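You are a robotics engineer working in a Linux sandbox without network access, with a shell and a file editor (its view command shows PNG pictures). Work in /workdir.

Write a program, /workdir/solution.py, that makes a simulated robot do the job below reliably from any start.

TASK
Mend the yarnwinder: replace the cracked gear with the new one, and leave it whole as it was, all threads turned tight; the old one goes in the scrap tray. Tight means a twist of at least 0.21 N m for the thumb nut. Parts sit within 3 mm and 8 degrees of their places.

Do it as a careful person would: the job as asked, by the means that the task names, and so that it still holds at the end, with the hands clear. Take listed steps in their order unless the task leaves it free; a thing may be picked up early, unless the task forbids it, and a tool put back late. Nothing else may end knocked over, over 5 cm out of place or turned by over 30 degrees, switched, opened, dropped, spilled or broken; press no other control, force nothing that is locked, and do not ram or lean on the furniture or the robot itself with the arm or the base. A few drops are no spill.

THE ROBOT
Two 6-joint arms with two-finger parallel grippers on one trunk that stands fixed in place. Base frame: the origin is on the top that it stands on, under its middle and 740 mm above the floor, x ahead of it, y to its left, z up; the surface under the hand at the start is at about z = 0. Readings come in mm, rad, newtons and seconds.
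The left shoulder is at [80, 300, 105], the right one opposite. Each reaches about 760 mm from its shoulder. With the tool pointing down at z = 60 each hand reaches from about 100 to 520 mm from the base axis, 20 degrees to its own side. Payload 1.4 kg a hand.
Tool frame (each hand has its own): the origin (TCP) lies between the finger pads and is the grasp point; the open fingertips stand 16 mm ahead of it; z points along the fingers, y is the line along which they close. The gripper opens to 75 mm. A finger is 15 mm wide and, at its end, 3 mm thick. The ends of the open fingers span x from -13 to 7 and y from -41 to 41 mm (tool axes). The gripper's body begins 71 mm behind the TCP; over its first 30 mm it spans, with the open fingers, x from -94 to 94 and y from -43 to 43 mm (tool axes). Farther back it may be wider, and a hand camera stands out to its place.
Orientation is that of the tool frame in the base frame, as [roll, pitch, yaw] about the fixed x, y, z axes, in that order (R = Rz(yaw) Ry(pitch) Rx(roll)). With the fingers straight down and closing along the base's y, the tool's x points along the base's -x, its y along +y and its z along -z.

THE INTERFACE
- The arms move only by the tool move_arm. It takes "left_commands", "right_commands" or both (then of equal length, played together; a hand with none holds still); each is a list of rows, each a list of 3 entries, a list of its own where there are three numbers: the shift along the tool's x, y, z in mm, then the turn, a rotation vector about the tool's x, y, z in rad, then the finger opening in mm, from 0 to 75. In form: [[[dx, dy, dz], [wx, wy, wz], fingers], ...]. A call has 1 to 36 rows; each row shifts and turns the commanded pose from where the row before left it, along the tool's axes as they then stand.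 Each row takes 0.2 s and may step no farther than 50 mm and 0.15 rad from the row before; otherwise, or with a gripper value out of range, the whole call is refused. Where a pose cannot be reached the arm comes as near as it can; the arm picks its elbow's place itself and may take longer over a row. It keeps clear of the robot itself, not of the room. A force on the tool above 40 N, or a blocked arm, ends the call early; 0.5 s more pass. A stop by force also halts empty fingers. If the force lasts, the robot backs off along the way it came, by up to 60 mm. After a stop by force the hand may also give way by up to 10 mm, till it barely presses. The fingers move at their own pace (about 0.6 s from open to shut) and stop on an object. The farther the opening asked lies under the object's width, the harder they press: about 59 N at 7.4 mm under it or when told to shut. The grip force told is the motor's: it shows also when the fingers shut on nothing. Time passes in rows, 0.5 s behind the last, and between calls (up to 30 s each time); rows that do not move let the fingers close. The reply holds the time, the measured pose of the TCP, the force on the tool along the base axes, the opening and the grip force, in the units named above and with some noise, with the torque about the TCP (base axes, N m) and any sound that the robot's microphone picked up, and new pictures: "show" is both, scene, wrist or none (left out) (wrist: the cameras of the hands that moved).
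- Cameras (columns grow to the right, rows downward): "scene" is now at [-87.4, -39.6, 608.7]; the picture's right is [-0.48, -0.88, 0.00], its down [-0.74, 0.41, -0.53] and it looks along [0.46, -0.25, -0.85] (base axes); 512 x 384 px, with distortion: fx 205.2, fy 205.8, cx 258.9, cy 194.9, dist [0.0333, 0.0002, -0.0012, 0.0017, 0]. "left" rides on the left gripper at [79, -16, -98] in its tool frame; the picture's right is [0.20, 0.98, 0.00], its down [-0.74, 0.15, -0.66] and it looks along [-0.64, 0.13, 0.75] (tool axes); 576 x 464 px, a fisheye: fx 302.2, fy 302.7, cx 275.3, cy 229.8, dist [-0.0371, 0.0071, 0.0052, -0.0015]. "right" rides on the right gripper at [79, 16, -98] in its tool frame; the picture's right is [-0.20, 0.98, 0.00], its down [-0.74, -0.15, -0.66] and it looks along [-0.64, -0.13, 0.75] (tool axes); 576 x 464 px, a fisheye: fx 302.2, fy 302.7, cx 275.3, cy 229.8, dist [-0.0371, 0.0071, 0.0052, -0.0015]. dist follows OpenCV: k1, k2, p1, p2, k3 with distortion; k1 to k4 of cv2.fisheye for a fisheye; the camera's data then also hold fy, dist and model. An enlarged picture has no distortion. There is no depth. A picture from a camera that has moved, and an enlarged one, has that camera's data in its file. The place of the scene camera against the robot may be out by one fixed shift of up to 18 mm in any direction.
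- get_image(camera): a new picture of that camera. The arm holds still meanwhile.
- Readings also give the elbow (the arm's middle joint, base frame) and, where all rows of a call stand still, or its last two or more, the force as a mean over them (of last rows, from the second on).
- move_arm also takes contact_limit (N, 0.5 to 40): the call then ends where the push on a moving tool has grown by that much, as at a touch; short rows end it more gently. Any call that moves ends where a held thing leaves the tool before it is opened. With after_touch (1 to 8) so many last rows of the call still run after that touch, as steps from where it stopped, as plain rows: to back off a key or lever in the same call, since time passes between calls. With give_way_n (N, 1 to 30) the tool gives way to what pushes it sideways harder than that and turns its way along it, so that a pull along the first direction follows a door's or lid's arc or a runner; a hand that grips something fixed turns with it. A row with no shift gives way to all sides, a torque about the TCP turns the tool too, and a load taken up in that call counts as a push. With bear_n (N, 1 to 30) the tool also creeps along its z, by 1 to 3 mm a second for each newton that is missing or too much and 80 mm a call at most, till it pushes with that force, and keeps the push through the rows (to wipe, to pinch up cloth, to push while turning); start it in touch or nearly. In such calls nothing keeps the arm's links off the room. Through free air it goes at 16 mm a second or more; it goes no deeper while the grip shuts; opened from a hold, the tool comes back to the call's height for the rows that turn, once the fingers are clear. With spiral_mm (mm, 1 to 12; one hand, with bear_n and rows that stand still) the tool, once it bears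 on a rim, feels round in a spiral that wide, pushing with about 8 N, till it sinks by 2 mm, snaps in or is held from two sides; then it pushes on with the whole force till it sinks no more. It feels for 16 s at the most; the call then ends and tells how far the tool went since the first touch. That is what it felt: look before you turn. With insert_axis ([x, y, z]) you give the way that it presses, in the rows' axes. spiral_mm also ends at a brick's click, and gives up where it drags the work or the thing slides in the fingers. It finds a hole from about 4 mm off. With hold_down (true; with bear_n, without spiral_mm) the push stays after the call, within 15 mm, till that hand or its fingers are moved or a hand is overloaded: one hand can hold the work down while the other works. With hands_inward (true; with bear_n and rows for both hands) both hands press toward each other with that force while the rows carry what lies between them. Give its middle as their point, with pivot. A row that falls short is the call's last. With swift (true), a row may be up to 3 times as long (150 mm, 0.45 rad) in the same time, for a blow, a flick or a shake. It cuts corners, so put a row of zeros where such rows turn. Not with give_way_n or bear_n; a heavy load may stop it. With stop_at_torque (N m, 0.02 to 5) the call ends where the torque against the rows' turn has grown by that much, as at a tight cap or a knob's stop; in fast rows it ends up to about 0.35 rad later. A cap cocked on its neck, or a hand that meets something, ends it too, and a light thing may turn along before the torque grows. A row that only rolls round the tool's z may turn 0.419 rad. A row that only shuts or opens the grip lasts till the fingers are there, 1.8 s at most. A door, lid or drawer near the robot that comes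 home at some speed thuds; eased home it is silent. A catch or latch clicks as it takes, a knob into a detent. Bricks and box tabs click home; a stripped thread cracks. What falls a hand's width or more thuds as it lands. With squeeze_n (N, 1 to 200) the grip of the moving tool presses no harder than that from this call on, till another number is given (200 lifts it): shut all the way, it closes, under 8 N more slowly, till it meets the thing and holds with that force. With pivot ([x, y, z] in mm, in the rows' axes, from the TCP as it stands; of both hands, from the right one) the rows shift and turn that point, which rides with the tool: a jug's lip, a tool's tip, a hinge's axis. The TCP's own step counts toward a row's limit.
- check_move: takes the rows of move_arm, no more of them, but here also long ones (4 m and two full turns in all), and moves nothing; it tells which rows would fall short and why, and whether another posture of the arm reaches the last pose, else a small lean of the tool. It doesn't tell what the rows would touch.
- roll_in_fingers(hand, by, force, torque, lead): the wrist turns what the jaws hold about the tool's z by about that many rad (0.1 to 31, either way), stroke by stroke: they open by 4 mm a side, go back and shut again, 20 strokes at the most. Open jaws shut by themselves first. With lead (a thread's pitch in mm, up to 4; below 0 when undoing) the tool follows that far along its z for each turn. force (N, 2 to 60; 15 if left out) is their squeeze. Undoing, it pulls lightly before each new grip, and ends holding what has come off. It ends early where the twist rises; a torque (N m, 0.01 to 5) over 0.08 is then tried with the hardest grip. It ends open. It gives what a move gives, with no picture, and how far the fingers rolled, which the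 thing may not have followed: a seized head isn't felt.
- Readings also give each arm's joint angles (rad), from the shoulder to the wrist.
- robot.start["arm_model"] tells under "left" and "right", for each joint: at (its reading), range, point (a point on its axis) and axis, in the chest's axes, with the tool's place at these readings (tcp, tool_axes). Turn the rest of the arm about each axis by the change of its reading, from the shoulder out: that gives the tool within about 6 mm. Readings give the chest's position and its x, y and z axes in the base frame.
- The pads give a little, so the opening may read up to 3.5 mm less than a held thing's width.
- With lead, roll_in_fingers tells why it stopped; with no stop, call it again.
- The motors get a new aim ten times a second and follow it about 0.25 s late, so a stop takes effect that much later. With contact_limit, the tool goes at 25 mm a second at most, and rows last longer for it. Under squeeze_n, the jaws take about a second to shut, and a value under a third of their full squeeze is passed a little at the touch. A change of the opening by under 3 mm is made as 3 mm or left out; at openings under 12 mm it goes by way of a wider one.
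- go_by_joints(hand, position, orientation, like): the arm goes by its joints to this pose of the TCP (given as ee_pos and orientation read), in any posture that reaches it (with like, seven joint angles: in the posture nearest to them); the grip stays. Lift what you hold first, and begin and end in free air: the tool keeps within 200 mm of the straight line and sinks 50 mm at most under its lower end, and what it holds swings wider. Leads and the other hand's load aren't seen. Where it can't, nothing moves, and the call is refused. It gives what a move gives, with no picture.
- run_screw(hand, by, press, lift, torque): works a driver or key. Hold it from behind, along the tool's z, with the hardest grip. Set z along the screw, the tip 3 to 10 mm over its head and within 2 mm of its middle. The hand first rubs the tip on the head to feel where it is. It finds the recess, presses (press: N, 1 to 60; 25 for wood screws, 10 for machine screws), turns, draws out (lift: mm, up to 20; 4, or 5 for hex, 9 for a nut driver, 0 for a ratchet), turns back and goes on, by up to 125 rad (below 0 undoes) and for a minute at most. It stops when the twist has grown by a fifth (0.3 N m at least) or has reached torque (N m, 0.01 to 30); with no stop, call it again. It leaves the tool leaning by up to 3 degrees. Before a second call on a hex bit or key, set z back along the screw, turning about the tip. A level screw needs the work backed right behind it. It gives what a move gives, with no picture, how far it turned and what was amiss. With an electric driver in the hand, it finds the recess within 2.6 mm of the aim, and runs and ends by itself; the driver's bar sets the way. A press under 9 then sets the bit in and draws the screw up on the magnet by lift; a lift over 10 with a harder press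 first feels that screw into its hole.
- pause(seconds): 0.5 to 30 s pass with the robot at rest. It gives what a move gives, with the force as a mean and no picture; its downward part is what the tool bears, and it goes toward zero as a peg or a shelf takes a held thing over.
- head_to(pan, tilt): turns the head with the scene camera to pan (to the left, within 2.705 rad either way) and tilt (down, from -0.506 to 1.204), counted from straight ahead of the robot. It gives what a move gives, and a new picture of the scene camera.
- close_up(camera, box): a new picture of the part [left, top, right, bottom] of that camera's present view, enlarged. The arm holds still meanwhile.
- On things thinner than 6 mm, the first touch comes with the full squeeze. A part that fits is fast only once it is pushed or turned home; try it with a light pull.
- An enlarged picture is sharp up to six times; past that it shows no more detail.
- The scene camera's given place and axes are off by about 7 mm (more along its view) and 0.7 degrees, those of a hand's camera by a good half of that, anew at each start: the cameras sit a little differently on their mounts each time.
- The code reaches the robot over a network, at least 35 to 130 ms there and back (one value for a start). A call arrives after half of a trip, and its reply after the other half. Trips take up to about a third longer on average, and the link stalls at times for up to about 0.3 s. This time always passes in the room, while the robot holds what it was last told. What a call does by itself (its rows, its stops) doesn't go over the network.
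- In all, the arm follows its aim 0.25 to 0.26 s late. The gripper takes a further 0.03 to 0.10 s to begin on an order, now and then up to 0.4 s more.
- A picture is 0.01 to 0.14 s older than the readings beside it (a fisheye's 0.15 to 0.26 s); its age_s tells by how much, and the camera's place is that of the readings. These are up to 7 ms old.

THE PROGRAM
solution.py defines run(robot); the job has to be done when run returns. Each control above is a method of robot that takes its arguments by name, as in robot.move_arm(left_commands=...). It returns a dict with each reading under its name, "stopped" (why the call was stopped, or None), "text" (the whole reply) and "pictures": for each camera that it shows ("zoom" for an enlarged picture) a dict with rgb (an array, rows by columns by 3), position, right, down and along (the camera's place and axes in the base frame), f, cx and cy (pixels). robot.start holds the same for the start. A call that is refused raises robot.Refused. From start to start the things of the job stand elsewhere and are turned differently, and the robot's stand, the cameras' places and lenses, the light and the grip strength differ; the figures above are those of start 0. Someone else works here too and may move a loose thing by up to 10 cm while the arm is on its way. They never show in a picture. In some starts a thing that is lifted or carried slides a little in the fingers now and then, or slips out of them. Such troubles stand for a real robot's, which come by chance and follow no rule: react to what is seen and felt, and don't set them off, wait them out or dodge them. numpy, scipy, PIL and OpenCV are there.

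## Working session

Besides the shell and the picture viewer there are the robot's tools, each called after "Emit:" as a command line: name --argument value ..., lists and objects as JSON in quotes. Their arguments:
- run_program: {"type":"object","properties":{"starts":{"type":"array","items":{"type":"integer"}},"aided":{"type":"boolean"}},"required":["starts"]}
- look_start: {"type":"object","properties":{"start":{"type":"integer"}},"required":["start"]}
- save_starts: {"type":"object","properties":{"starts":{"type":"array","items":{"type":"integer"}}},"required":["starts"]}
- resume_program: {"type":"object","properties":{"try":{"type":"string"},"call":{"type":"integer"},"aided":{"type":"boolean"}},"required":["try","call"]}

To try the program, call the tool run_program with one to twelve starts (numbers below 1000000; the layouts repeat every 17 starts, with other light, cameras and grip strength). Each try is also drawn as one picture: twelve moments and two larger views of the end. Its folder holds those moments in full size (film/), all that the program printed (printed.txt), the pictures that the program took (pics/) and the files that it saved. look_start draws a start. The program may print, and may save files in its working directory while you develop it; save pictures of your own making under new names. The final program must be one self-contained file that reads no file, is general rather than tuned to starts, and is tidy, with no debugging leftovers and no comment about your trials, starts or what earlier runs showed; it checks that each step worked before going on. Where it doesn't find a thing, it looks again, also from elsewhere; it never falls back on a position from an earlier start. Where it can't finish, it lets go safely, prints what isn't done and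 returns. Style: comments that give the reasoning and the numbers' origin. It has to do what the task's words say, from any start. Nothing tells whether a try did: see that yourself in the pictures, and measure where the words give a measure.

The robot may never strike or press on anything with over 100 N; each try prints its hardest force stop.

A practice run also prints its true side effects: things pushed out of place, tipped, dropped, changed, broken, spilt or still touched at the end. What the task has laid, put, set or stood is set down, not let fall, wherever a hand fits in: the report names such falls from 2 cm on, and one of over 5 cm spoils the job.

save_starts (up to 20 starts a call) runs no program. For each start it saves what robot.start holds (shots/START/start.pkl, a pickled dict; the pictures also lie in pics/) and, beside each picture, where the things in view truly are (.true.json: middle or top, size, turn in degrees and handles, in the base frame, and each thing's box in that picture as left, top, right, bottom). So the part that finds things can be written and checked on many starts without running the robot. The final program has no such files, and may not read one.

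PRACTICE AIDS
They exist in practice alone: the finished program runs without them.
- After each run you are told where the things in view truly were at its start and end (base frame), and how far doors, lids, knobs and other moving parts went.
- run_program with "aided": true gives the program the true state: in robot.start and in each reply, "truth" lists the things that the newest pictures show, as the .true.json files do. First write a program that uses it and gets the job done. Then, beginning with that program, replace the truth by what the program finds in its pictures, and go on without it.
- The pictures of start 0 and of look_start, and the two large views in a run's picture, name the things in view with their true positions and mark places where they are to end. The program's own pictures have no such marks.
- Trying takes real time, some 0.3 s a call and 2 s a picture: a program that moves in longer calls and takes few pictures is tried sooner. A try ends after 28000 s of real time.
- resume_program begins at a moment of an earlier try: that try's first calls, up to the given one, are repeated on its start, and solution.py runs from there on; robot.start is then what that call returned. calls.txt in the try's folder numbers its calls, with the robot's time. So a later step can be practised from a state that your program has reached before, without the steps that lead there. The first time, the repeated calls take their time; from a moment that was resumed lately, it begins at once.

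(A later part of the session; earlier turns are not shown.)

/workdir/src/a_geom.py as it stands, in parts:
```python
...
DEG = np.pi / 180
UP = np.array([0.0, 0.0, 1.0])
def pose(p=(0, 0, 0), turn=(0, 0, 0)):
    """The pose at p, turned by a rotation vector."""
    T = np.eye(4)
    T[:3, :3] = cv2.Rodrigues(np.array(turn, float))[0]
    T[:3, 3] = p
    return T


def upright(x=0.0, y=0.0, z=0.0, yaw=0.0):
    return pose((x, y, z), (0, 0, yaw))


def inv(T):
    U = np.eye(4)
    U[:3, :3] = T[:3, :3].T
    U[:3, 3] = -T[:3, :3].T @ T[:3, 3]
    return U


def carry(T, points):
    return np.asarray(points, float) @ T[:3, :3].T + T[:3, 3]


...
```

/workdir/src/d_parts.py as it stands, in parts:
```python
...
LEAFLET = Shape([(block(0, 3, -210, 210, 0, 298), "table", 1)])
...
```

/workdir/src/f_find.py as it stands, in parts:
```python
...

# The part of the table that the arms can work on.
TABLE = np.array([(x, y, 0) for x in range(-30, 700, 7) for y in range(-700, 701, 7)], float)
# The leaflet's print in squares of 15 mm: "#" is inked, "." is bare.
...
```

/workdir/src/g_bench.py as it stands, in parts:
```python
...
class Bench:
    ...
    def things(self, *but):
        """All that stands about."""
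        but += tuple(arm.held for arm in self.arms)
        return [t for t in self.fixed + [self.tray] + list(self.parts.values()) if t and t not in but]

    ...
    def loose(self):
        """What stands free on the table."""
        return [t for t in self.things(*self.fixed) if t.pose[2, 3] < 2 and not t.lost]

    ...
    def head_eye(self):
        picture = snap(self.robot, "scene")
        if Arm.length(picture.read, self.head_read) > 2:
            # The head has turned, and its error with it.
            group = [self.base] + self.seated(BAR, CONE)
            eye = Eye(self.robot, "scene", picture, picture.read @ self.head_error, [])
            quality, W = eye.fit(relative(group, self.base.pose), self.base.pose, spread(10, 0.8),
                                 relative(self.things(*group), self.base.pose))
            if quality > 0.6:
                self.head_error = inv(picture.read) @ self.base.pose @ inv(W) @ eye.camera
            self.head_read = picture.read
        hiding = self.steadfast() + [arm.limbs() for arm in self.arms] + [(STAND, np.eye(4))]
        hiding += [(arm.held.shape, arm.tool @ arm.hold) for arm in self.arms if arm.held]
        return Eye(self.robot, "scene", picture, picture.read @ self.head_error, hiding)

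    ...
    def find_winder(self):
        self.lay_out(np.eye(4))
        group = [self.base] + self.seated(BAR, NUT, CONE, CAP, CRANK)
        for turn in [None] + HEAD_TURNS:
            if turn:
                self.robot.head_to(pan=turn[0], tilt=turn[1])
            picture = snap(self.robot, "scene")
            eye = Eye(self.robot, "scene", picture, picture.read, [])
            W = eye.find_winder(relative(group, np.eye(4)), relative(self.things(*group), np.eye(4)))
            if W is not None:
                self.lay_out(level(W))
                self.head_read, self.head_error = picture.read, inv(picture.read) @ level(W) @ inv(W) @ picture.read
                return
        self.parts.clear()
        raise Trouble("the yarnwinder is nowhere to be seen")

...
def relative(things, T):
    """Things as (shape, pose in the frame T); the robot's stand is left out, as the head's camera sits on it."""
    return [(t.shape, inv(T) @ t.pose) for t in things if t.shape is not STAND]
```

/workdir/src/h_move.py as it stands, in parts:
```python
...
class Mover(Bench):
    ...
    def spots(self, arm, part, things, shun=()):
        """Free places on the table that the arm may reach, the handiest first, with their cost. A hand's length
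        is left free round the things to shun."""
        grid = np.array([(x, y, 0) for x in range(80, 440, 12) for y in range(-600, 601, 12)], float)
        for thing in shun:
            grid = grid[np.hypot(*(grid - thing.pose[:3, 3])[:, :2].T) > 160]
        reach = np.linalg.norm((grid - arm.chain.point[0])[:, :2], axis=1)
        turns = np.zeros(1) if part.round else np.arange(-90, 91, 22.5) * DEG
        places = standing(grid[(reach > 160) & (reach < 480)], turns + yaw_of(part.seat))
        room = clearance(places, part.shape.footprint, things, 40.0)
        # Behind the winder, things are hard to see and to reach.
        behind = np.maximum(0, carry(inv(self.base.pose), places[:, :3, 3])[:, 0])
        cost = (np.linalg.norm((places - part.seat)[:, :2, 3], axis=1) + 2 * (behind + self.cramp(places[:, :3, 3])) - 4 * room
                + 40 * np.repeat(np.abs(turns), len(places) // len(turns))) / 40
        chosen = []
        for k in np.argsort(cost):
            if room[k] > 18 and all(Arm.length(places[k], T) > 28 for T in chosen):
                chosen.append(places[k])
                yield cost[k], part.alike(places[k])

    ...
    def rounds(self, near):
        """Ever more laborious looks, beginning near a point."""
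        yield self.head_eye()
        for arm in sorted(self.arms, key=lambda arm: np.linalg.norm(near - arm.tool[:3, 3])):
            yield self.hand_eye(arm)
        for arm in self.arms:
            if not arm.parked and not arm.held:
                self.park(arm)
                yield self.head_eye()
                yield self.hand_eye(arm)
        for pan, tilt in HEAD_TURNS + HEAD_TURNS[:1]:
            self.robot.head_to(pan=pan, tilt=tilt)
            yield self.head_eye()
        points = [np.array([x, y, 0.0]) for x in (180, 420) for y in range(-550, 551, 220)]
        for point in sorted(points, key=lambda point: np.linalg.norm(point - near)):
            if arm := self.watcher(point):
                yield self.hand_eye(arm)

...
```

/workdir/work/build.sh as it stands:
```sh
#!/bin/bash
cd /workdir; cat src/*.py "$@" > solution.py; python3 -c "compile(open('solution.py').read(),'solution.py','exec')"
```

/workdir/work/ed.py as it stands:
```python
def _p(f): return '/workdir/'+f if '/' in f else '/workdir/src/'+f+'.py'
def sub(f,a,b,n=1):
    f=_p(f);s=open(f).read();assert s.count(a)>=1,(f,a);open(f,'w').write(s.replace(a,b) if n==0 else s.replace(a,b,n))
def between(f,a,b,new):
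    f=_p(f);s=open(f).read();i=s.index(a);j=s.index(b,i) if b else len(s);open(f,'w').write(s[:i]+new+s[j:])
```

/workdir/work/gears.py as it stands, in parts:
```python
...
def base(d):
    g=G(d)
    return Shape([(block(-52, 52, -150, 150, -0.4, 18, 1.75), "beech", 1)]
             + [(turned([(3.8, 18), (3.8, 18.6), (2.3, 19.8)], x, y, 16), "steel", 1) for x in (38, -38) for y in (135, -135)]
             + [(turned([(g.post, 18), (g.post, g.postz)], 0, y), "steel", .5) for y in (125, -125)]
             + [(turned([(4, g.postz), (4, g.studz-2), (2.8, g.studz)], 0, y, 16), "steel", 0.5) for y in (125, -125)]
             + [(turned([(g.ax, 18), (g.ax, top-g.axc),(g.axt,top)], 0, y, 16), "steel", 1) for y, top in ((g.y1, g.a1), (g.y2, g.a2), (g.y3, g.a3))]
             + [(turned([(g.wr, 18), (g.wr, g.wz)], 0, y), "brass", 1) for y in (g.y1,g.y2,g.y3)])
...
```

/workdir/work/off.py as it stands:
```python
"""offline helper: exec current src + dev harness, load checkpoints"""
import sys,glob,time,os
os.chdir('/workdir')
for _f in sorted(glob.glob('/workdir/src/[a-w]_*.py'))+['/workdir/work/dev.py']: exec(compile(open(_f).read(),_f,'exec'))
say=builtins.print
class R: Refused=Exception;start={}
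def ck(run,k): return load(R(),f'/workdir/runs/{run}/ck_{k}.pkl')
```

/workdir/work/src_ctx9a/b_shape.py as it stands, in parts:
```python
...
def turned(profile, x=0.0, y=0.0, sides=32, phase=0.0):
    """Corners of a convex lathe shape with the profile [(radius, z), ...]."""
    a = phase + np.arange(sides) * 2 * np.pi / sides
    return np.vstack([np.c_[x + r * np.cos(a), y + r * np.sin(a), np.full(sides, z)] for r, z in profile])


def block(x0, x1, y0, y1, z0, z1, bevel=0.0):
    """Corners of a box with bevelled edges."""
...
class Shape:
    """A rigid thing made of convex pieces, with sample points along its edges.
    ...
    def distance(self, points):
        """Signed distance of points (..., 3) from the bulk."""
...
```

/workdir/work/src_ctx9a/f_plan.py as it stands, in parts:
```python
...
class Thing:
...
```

```bash
cd /workdir; ls runs | tail -15; ls work/*.py | head -80; ls shots | head -40; cat work/dev.py work/ex7.py
```

```text
034_start55
034_start56
034_start57
034_start59
034_start60
034_start61
034_start62
034_start63
034_start64
034_start65
035_start65
036_start34
037_start65
038_start61
039_start61
work/armfit.py
work/bundle.py
work/dev.py
work/droplib.py
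work/dry.py
work/ed.py
work/ex1.py
work/ex10.py
work/ex11.py
work/ex12.py
work/ex2.py
work/ex3.py
work/ex4.py
work/ex5.py
work/ex6.py
work/ex7.py
work/ex8.py
work/ex9.py
work/exlib.py
work/fing.py
work/fv.py
work/gears.py
work/gears2.py
work/gears3.py
work/gears4.py
work/gears5.py
work/kin.py
work/lf.py
work/model0.py
work/mont.py
work/off.py
work/pic.py
work/sv.py
work/t1.py
work/t10.py
work/t11.py
work/t12.py
work/t13.py
work/t14.py
work/t15.py
work/t16.py
work/t17.py
work/t18.py
work/t19.py
work/t2.py
work/t20.py
work/t21.py
work/t22.py
work/t23.py
work/t3.py
work/t4.py
work/t5.py
work/t6.py
work/t7.py
work/t8.py
work/t9.py
work/tones.py
work/trayset.py
work/tt.py
work/vis.py
work/wind.py
work/zo.py
0
1
10
11
12
13
14
15
16
2
3
4
5
6
7
8
9

# ================= development harness
import pickle,sys,time,os,json,traceback
np.set_printoptions(precision=2,suppress=True,linewidth=200)
import builtins
_LOG=open('log.txt','w') if os.getcwd()!='/workdir' else open('/tmp/log.txt','w')
def log(*a,**k): builtins.print(*a,**k,file=_LOG,flush=True)
def print(*a): builtins.print('#%d'%ROBOT.calls,*a);log('PRINT',*a)
U6=np.array([1,1,1,57.3,57.3,57.3]);LASTTRUTH=[];ROBOT=None;JOB=None;KEEP=True
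class Logged:
    def __init__(s,robot,calls=0):
        s.r=robot;s.start=robot.start;s.Refused=robot.Refused;s.calls=calls;s.t=0
    def __getattr__(s,n):
        if n.startswith('__'): raise AttributeError(n)
        def f(**k):
            global LASTTRUTH
            s.calls+=1;r=getattr(s.r,n)(**k);s.t=r.get('t',s.t)
            if r.get('truth'): LASTTRUTH=r['truth']
            extra=[l for l in r['text'].split('\n') if l and 'changed by as much' not in l and not l.startswith(('left_','right_','chest','head','t:','left joints','right joints','truth','stops so far'))] if n not in('get_image','close_up') else []
            if extra: log('      [%d %s] %s'%(s.calls,n,' | '.join(extra)[:300]))
            return r
        return f
def report(arm,tag):
    log('   %-10s #%d t%.0f %s'%(tag,ROBOT.calls,ROBOT.t,arm.side[0]),arm.tool[:3,3].round(1),'yaw %.0f lean %.0f'%(hand_yaw(arm.tool)/DEG,np.arccos(-arm.tool[2,2])/DEG),'r-c',(gap(arm.read,arm.command)*U6).round(1),'F',arm.force.round(0),'Mz',arm.moment[2],'w',arm.width)
SHAPES={k:v for k,v in list(globals().items()) if isinstance(v,Shape)}
def sname(sh): return ([k for k,v in SHAPES.items() if v is sh] or ['finger'])[0]
class Saver(pickle.Pickler):
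    def persistent_id(s,o):
        if isinstance(o,Logged): return 'ROBOT'
        if isinstance(o,Shape): return sname(o)
        if isinstance(o,type) and globals().get(o.__name__) is o and o.__module__ in('<run_path>','__main__','builtins'): return o.__name__
class Loader(pickle.Unpickler):
    def persistent_load(s,n): return globals()[n]
def save(job,name):
    for a in job.arms: a.reply={k:v for k,v in a.reply.items() if k!='pictures'}
    Saver(open('ck_%s.pkl'%name,'wb')).dump((ROBOT.calls,job));log('== checkpoint',name,'call',ROBOT.calls,'t',ROBOT.t)
def load(robot,path):
    global ROBOT,JOB
    ROBOT=Logged(robot);ROBOT.calls,JOB=Loader(open(path,'rb')).load()
    for t in JOB.fixed+[JOB.tray]+list(JOB.parts.values()):
        for k,v in dict(unsure=False,lost=False,doubt=None,trail=[],scrapped=t.shape is OLD_GEAR and 2<t.pose[2,3]<6).items(): t.__dict__.setdefault(k,v)
    for t in JOB.parts.values():
        if 'handle' not in t.__dict__: t.handle=t.usual=(0,t.low,t.__dict__['width'])
    for a in JOB.arms: a.__dict__.setdefault('tried',[])
    JOB.__dict__.setdefault('leaflet',JOB.fixed[-1])
    return JOB
def begin(robot):
    global ROBOT,JOB
    ROBOT=Logged(robot);JOB=Mender(ROBOT);return JOB
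def packed(p): return dict(rgb=cv2.imencode('.jpg',p.rgb.astype(np.uint8),[1,97,cv2.IMWRITE_JPEG_SAMPLING_FACTOR,cv2.IMWRITE_JPEG_SAMPLING_FACTOR_444])[1],f=p.f[0],fy=p.f[1],cx=p.centre[0],cy=p.centre[1],model=p.model,dist=p.dist,position=p.read[:3,3],right=p.read[:3,0],down=p.read[:3,1],along=p.read[:3,2])
_refine=Fit.refine;NFIT=[0]
def refine(s,*a,**k):
    _refine(s,*a,**k);NFIT[0]+=1;log('      fit%d %s q%.2f len%d'%(NFIT[0],'+'.join(sname(g[0]) for g in s.group),s.quality,s.length),(s.step*U6).round(1))
    if KEEP and len(s.pictures[0].__dict__.setdefault('kept',[]))<3 and (s.quality<0.72 or KEEP==2) and not s.pictures[0].kept.append(1): Saver(open('fit_%04d.pkl'%NFIT[0],'wb')).dump(dict(pics=[packed(p) for p in s.pictures],group=s.group if sname(s.group[0][0])!='finger' else [],others=[o for o in s.others if sname(o[0])!='finger'],fingers=[T for sh,T in s.group+s.others if sname(sh)=='finger'],about=s.about,doubt=s.doubt,step=s.step,call=ROBOT.calls))
    return s
Fit.refine=refine
def trace(cls,name,after):
    f=getattr(cls,name);static=isinstance(cls.__dict__[name],staticmethod)
    def g(*a,**k):
        r=f(*a,**k);after(r,*a,**k);return r
    setattr(cls,name,staticmethod(g) if static else g)
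OFFSET=np.zeros(3)
def tru(part,T=None):
    T=part.pose if T is None else T
    if hasattr(JOB,'truthW'): T=JOB.truthW@inv(JOB.base.pose)@T
    out=[(np.linalg.norm(np.array(t['centre'])-T[:3,3]),t) for t in LASTTRUTH if t['name']==('thumb nut' if 'nut' in part.name else part.name)]
    if not out: return ()
    t=min(out,key=lambda x:x[0])[1];c=carry(T,(part.shape.corners.max(0)+part.shape.corners.min(0))/2)
    return 'est-true',(c-t['centre']).round(1),'yaw %.1f/%.0f tilt %.1f/%d'%(yaw_of(T)/DEG,wrap((t['yaw']+90)*DEG)/DEG,tilt_of(T)/DEG,t['tilt'])
def _fw(r,s):
    t=[t for t in s.robot.start.get('truth',[]) if t['name']=='bridge bar']
    if t: s.truthW=upright(*t[0]['centre'][:2]);log('winder error',gap(s.base.pose,s.truthW)*U6)
trace(Bench,'find_winder',_fw)
trace(Bench,'locate',lambda r,s,arm,pics,part,*a,**k:log('      #%d %s %s'%(ROBOT.calls,part.name,'at' if r else 'NOT at'),part.pose[:3,3].round(1),*tru(part)))
trace(Bench,'spot_thing',lambda r,s,eye,part,*a,**k:(r or not a) and log('      #%d spot %s by %s: %s'%(ROBOT.calls,part.name,eye.name,r),part.pose[:3,3].round(1),*tru(part)))
trace(Bench,'review',lambda r,*a:r and print('moved'))
def _held(arm,tag):
    report(arm,tag)
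    if arm.held: log('         above seat %.1f'%(arm.tool@arm.hold-arm.held.seat)[2,3],*tru(arm.held,arm.tool@arm.hold))
trace(Arm,'bear',lambda r,s,*a,**k:_held(s,'bear'))
trace(Arm,'shift',lambda r,s,*a,**k:_held(s,'touch') if 'contact_limit' in k else report(s,'twist') if k.get('rest')==3 else None)
for _n in ('travel','reach_for','close_on','lift'): trace(Mover,_n,lambda r,s,arm,*a,_n=_n,**k:report(arm,_n))
for _n in ('straddle','aim','turn_home'): trace(Mender,_n,lambda r,s,arm,*a,_n=_n,**k:report(arm,_n))
trace(Mender,'plan_strokes',lambda r,*a:log('   strokes',r[0].side,round(r[1]/DEG),round(r[2]/DEG)))
trace(Mender,'stroke',lambda r,arm,*a,**k:report(arm,'stroke') if k else None)
_recover=Mender.recover
def recover(s):
    for a in s.arms:
        if not a.parked: report(a,'TROUBLE')
    for t in s.things():
        if t.lost: log('   LOST',t.name,'at',t.pose[:3,3].round())
    save(s,'t%d'%ROBOT.calls);return _recover(s)
Mender.recover=recover
trace(Mender,'find_again',lambda r,s,part:log('   FOUND',part.name,part.pose[:3,3].round(1),*tru(part)))
trace(Mender,'confirm',lambda r,s,part,side:log('   CONFIRM',r,part.name,part.pose[:3,3].round(1),*tru(part)))
def guarded(f):
    def run(robot):
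        try: f(robot)
        except Exception as e: log(traceback.format_exc());print('FAILED',repr(e)[:300])
    return run
def do_steps(job,first=0,last=99):
    for k,(text,step,part) in list(enumerate(job.steps()))[first:last]:
        log('=====',k,text);job.persist(step,part);save(job,'%02d'%(k+1))
_persist=Mender.persist;NSTEP=[0]
def persist(s,step,*parts):
    log('=====',NSTEP[0],step.__name__,*[p.name for p in parts]);_persist(s,step,*parts);save(s,'%02d'%NSTEP[0]);NSTEP[0]+=1
Mender.persist=persist
_run=run
@guarded
def run(robot):
    global ROBOT,JOB
    ROBOT=Logged(robot);init=Mender.__init__
    def remember(s,r):
        global JOB
        JOB=s;init(s,r)
    Mender.__init__=remember
    _run(ROBOT);save(JOB,'end')
```

View /workdir/work/a.png

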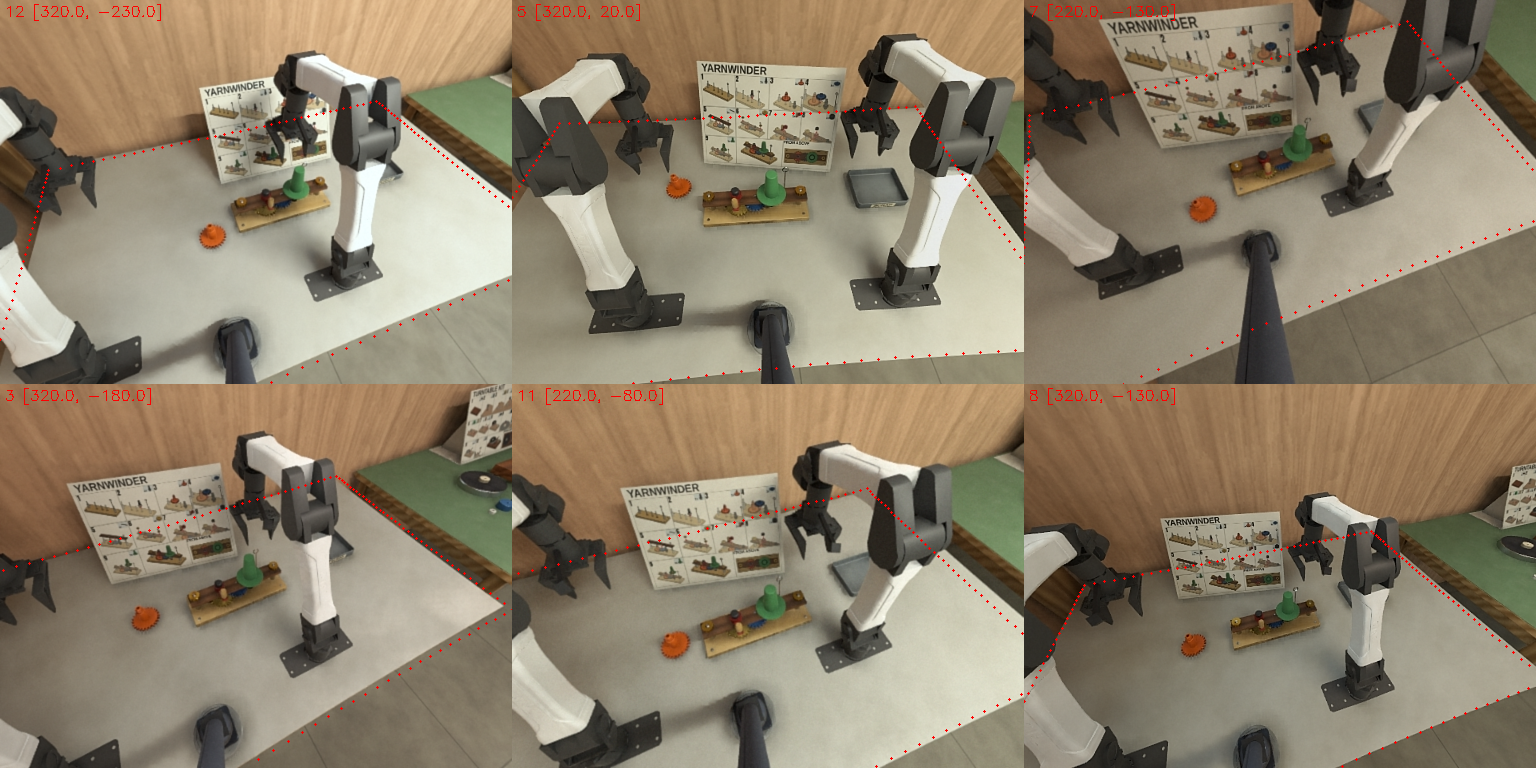

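```bash
cd /workdir; cp -r src work/src_ctx10a; grep -n "STAND\|self.fixed\|TABLE\b" src/*.py | cut -c1-190; cat work/dry.py | head -70
```

```text
src/d_parts.py:82:STAND = Shape([(turned([(55, 0), (55, 600)], 10, 0, 12), "finger", 0)]
src/f_find.py:6:TABLE = np.array([(x, y, 0) for x in range(-30, 700, 7) for y in range(-700, 701, 7)], float)
src/f_find.py:39:    return points[((points - TABLE[0]) % spacing == 0).all(1)]
src/f_find.py:94:        bare = ((ground > TABLE.min(0) - UP) & (ground < TABLE.max(0) + UP)).all(1) & np.isinf(self.depth).ravel()
src/f_find.py:171:        poses = standing(TABLE + cone[2, 3] * UP)
src/f_find.py:190:        coarse = standing(thinned(TABLE[TABLE[:, 0] > 150], 14), np.arange(-60, 61, 6) * DEG)
src/g_bench.py:136:        self.fixed = [Thing("stand", STAND, np.eye(4))]
src/g_bench.py:144:        self.fixed[1:] = [self.base, self.pinion]
src/g_bench.py:159:        return [t for t in self.fixed + [self.tray] + list(self.parts.values()) if t and t not in but]
src/g_bench.py:166:        return [t for t in self.things(*self.fixed) if t.pose[2, 3] < 2 and not t.lost]
src/g_bench.py:191:        things = [t for t in self.things() + [arm.held] if t and t not in but and t.shape is not STAND and not t.lost]
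src/g_bench.py:271:        return [(t.shape, t.pose) for t in self.things(*self.loose()) if t.shape is not STAND and not t.lost]
src/g_bench.py:284:        hiding = self.steadfast() + [arm.limbs() for arm in self.arms] + [(STAND, np.eye(4))]
src/g_bench.py:293:        hiding += self.steadfast() + [self.other(arm).limbs(), (STAND, np.eye(4))]
src/g_bench.py:298:        points = TABLE[np.linalg.norm((TABLE - thing.pose[:3, 3])[:, :2], axis=1) < reach]
src/g_bench.py:314:            below = [(t.shape, t.pose) for t in self.things(thing) if t.shape not in (STAND, LEAFLET) and not t.lost]
src/g_bench.py:352:            self.fixed.append(self.leaflet)
src/g_bench.py:358:    return [(t.shape, inv(T) @ t.pose) for t in things if t.shape is not STAND]
"""dry.py STARTS : planning only, with a perfect fake robot"""
exec(open('/workdir/work/off.py').read())
import json
def print(*a): OUT.append(' '.join(map(str,a))[:110])
def log(*a,**k): pass
def save(*a): pass
def fsend(self,commands,rest=2,**o):
    for T in commands:
        if np.ndim(T): self.command=T.copy()
        elif T is not None: self.opening=T
    CLOCK[0]+=0.2*(len(commands)+rest)+0.6
    q,room=self.chain.solve(self.command)
    if room[0]<-0.02: OUT.append('LIMIT %s %.2f %s'%(self.side,room[0],traceback.extract_stack()[-4].name))
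    self.travel+=self.length(self.command,self.read);self.read=self.command.copy();self.q=q[0];self.reply=dict(stopped=None,text='')
    self.width=self.opening if self.opening else WID[0];self.force=np.zeros(3)
    return 'stop_at_torque' not in o
Arm.send=fsend;WID=[0];Part.fills=lambda s,o:True
class Dry(Mender):
    def look(s,*a,**k): return True
    def look_at_held(s,arm,close=True): arm.held.pose=arm.tool@arm.hold;return True
    def head_eye(s): pass
    def review(s,e): return False
    def check_table(s,a): pass
    def check_hold(s,a): pass
    def nut_height(s,arm,nut,h): return h
    def tighten(s,arm,t): return True
    def lower(s,arm,part,rests): arm.shift([0,0,part.seat[2,3]+rests-(arm.tool@arm.hold)[2,3]]);return True
    def travel(s,arm,goal,parking=False):
        if arm.held: CARRY.append((arm.held.name,arm.side[0]))
        t=time.time();Mender.travel(s,arm,goal,parking);TT.append(time.time()-t)
def setup(n,seed):
    r=R();r.start=pickle.load(open(f'shots/{n}/start.pkl','rb'));t=json.load(open(glob.glob(f'shots/{n}/pics/*scene.true.json')[0]));t=t if isinstance(t,list) else t['things']
    tr={x['name']:x for f in glob.glob(f'shots/{n}/pics/*.true.json') for x in (lambda t:t if isinstance(t,list) else t['things'])(json.load(open(f)))}
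    global ROBOT,JOB
    ROBOT=Logged(r);job=JOB=Dry(ROBOT);rng=np.random.default_rng(seed*100+n);off=np.r_[rng.normal(0,10,2),0]
    W=upright(*(np.array(tr['bridge bar']['centre'])+off)[:2]);job.lay_out(W)
    L=tr['leaflet'];yaw=(L['yaw']+90)*DEG;job.fixed.append(Thing('leaflet',LEAFLET,upright(*(np.array(L['centre'])+off)[:2],0,yaw)@pose((-96,0,0))@LEAN))
    job.tray=Thing('scrap tray',TRAY,W@upright(40,-370));old=job.parts['cracked gear']
    new=Part('new gear',NEW_GEAR,old.seat,old.width,old.low,old.entry);new.seated=False;new.pose=upright(*(np.array(NEW[n])+off[:2]));job.parts[new.name]=new
    for a in job.arms:
        q=a.chain.solve(hand_pose(W[:3,3]+70*UP,a.bearing(W[:3,3]),0.2))[0][0];T,J,_=a.chain.forward(q[None])
        a.drift.add(q,0,J[0]@rng.normal(0,1.8*DEG,6)*[.5,.5,.5,1,1,1]+np.r_[off,0,0,0],spread(0.3,0.1))
    return job
NEW=[(169,28),(86,111),(224,122),(360,94),(317,194),(411,258),(214,111),(165,120),(325,143),(193,217),(91,-135),(238,146),(282,-3),(126,46),(234,170),(377,291),(350,274)]
if __name__=='__main__':
  seed=int(sys.argv[1])
  for n in map(int,sys.argv[2:]):
    OUT=[];CLOCK=[0];CARRY=[];TT=[];t0=time.time();job=setup(n,seed);spots=[]
    try:
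        for a in job.arms[::-1]: job.park(a)
        bar=job.parts['bridge bar'];bar.spot=job.plan_aside(bar,gone=job.seated(CONE,CAP,CRANK,NUT))[2][0]
        for k,(text,step,part) in enumerate(job.steps()):
            job.persist(step,part)
            if k<7: spots.append('%s%s(%d,%d%s)'%(part.name.split()[-1][:4],CARRY[-1][1].upper()+'*'*int(np.hypot(part.pose[0,3]-60,max(0,abs(abs(part.pose[1,3])-300)-50))<150),*part.pose[:2,3],'' if part.round else ',%d'%(yaw_of(part.pose)/DEG)))
    except Trouble as e: OUT.append('FAILED '+str(e))
    say(n,' '.join(spots),'carries',len(CARRY),'sim %.0f cpu %.0f route %.0f'%(CLOCK[0],time.time()-t0,sum(TT)),OUT,flush=True)
```

```bash
cd /workdir; cat > /tmp/e1.py <<'EOF'
exec(open('/workdir/work/ed.py').read())
sub('d_parts','''STAND = Shape([(turned([(55, 0), (55, 600)]''','''# The winder is screwed to the table, so it tells where the table ends; walls and other furniture stand beyond that.
TABLE_TOP = Shape([(block(-380, 420, -670, 700, -100, 100), "table", 0)])
WALL = Shape([(block(0, 100, -900, 900, 0, 700), "table", 0)])
WALLS = [upright(420), upright(0, 770, 0, 90 * DEG), upright(0, -740, 0, -90 * DEG)]
STAND = Shape([(turned([(55, 0), (55, 600)]''')
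sub('f_find','''# The part of the table that the arms can work on.
TABLE =''','''# Places at table height that the arms can work on.
TABLE =''')
sub('g_bench','''        self.fixed = [Thing("stand", STAND, np.eye(4))]
        self.parts,''','''        self.stand = Thing("stand", STAND, np.eye(4))
        self.room, self.fixed = [self.stand], []  # the room is only kept clear of; what is fixed also shows in pictures
        self.parts,''')
sub('g_bench','''        self.fixed[1:] = [self.base, self.pinion]
''','''        self.room, self.fixed = [self.stand] + [Thing("wall", WALL, W @ T) for T in WALLS], [self.base, self.pinion]
''')
sub('g_bench','''for t in self.fixed + [self.tray] + list(self.parts.values()) if t''','''for t in self.room + self.fixed + [self.tray] + list(self.parts.values()) if t''')
sub('g_bench','''self.things(*self.fixed) if t.pose[2, 3] < 2 and not t.lost]
''','''self.things(*self.room, *self.fixed) if t.pose[2, 3] < 2 and not t.lost]

    def on_table(self, points, margin=0.0):
        """Those of the points that lie on the table, so far in from its edges, and not under the robot's stand."""
        return points[(TABLE_TOP.distance(carry(inv(self.base.pose), points)) < -margin) & (STAND.distance(points + 2 * UP) > 6)]
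''')
sub('g_bench','''for t in self.things() + [arm.held] if t and t not in but and t.shape is not STAND and not t.lost]''','''for t in self.things(*self.room) + [arm.held] if t and t not in but and not t.lost]''')
sub('g_bench','''for t in self.things(*self.loose()) if t.shape is not STAND and not t.lost]''','''for t in self.things(*self.room, *self.loose()) if not t.lost]''')
sub('g_bench','''relative(self.things(*group), self.base.pose))''','''relative(self.things(*self.room, *group), self.base.pose))''')
sub('g_bench','''        points = TABLE[np.linalg.norm((TABLE - thing.pose[:3, 3])[:, :2], axis=1) < reach]''','''        points = self.on_table(TABLE[np.linalg.norm((TABLE - thing.pose[:3, 3])[:, :2], axis=1) < reach])''')
sub('g_bench','''for t in self.things(thing) if t.shape not in (STAND, LEAFLET) and not t.lost]''','''for t in self.things(thing, self.leaflet, *self.room) if not t.lost]''')
sub('g_bench','''relative(self.things(*group), np.eye(4)))''','''relative(self.things(*self.room, *group), np.eye(4)))''')
sub('g_bench','''    """Things as (shape, pose in the frame T); the robot's stand is left out, as the head's camera sits on it."""
    return [(t.shape, inv(T) @ t.pose) for t in things if t.shape is not STAND]''','''    """Things as (shape, pose in the frame T)."""
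    return [(t.shape, inv(T) @ t.pose) for t in things]''')
sub('h_move','''        grid = np.array([(x, y, 0) for x in range(80, 440, 12) for y in range(-600, 601, 12)], float)
''','''        grid = np.array([(x, y, 0) for x in range(80, 440, 12) for y in range(-600, 601, 12)], float)
        grid = self.on_table(grid, 90)
''')
sub('h_move','''        points = [np.array([x, y, 0.0]) for x in (180, 420) for y in range(-550, 551, 220)]
''','''        points = self.on_table(carry(self.base.pose, [(x, y, 0) for x in (-110, 130) for y in range(-550, 551, 220)]))
''')
EOF
python3 /tmp/e1.py; python3 - <<'EOF'
p='/workdir/work/dev.py';s=open(p).read()
s=s.replace("""    for t in JOB.fixed+[JOB.tray]+""","""    if 'room' not in JOB.__dict__: JOB.stand=JOB.fixed.pop(0);JOB.room=[JOB.stand]+[Thing('wall',WALL,JOB.base.pose@T) for T in WALLS]
    for t in JOB.fixed+[JOB.tray]+""",1)
open(p,'w').write(s)
EOF
work/build.sh work/dev.py work/ex7.py; cat work/ex7.py; (OMP_NUM_THREADS=1 python3 work/dry.py 3 12 5 3 7 0 > /tmp/d1.txt 2>&1 &) ; OMP_NUM_THREADS=1 python3 work/dry.py 3 16 15 11 8 10 ; sleep 10; cat /tmp/d1.txt
```

```text
_persist=Mender.persist;NSTEP=[0]
def persist(s,step,*parts):
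    log('=====',NSTEP[0],step.__name__,*[p.name for p in parts]);_persist(s,step,*parts);save(s,'%02d'%NSTEP[0]);NSTEP[0]+=1
Mender.persist=persist
_run=run
@guarded
def run(robot):
    global ROBOT,JOB
    ROBOT=Logged(robot);init=Mender.__init__
    def remember(s,r):
        global JOB
        JOB=s;init(s,r)
    Mender.__init__=remember
    _run(ROBOT);save(JOB,'end')
16 coneR(284,-192) capR(116,84) cranR(200,156,0) nutL(271,360) nutR(116,-83) barL(188,-35,0) gearR(116,24) carries 18 sim 820 cpu 19 route 10 []
15 coneR(320,-251) capR(139,24) cranR(140,96,0) nutL(319,180) nutR(139,-95) barR(211,-11,0) gearR(224,-215) carries 18 sim 828 cpu 19 route 9 []
11 coneR(103,-83) capR(115,84) cranR(127,24,90) nutR(163,120) nutR(296,-275) barR(332,36,0) gearR(224,-287) carries 18 sim 883 cpu 24 route 12 []
8 coneR(331,-347) capR(295,72) cranR(235,60,0) nutR(247,132) nutR(247,-408) barR(223,-155,0) gearR(127,-84) carries 18 sim 787 cpu 17 route 7 []
10 coneR(223,-359) capR(223,59) cranR*(91,107,22) nutR(259,131) nutR(139,-503) barR(151,59,-22) gearR(79,-563) carries 18 sim 927 cpu 25 route 14 []
12 coneR(235,-456) capR(128,-84) cranR(320,83,0) nutR(128,-12) nutR(175,-528) barR(200,-132,0) gearR(343,-456) carries 18 sim 796 cpu 20 route 9 []
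5 coneR(272,-216) capR(152,59) cranR(152,-48,0) nutL(331,215) nutR(164,11) barL(235,12,0) gearR(152,-120) carries 18 sim 828 cpu 17 route 8 []
3 coneR(307,-408) capR(295,23) cranR(127,-84,0) nutR(247,71) nutR(223,-455) barR(199,-132,0) gearR(127,59) carries 18 sim 795 cpu 18 route 7 []
```

```bash
cd /workdir; cat /tmp/d1.txt | tail -2; work/build.sh work/dev.py work/ex7.py; wc -l solution.py
```

```text
5 coneR(272,-216) capR(152,59) cranR(152,-48,0) nutL(331,215) nutR(164,11) barL(235,12,0) gearR(152,-120) carries 18 sim 828 cpu 17 route 8 []
3 coneR(307,-408) capR(295,23) cranR(127,-84,0) nutR(247,71) nutR(223,-455) barR(199,-132,0) gearR(127,59) carries 18 sim 795 cpu 18 route 7 []
2469 solution.py
```

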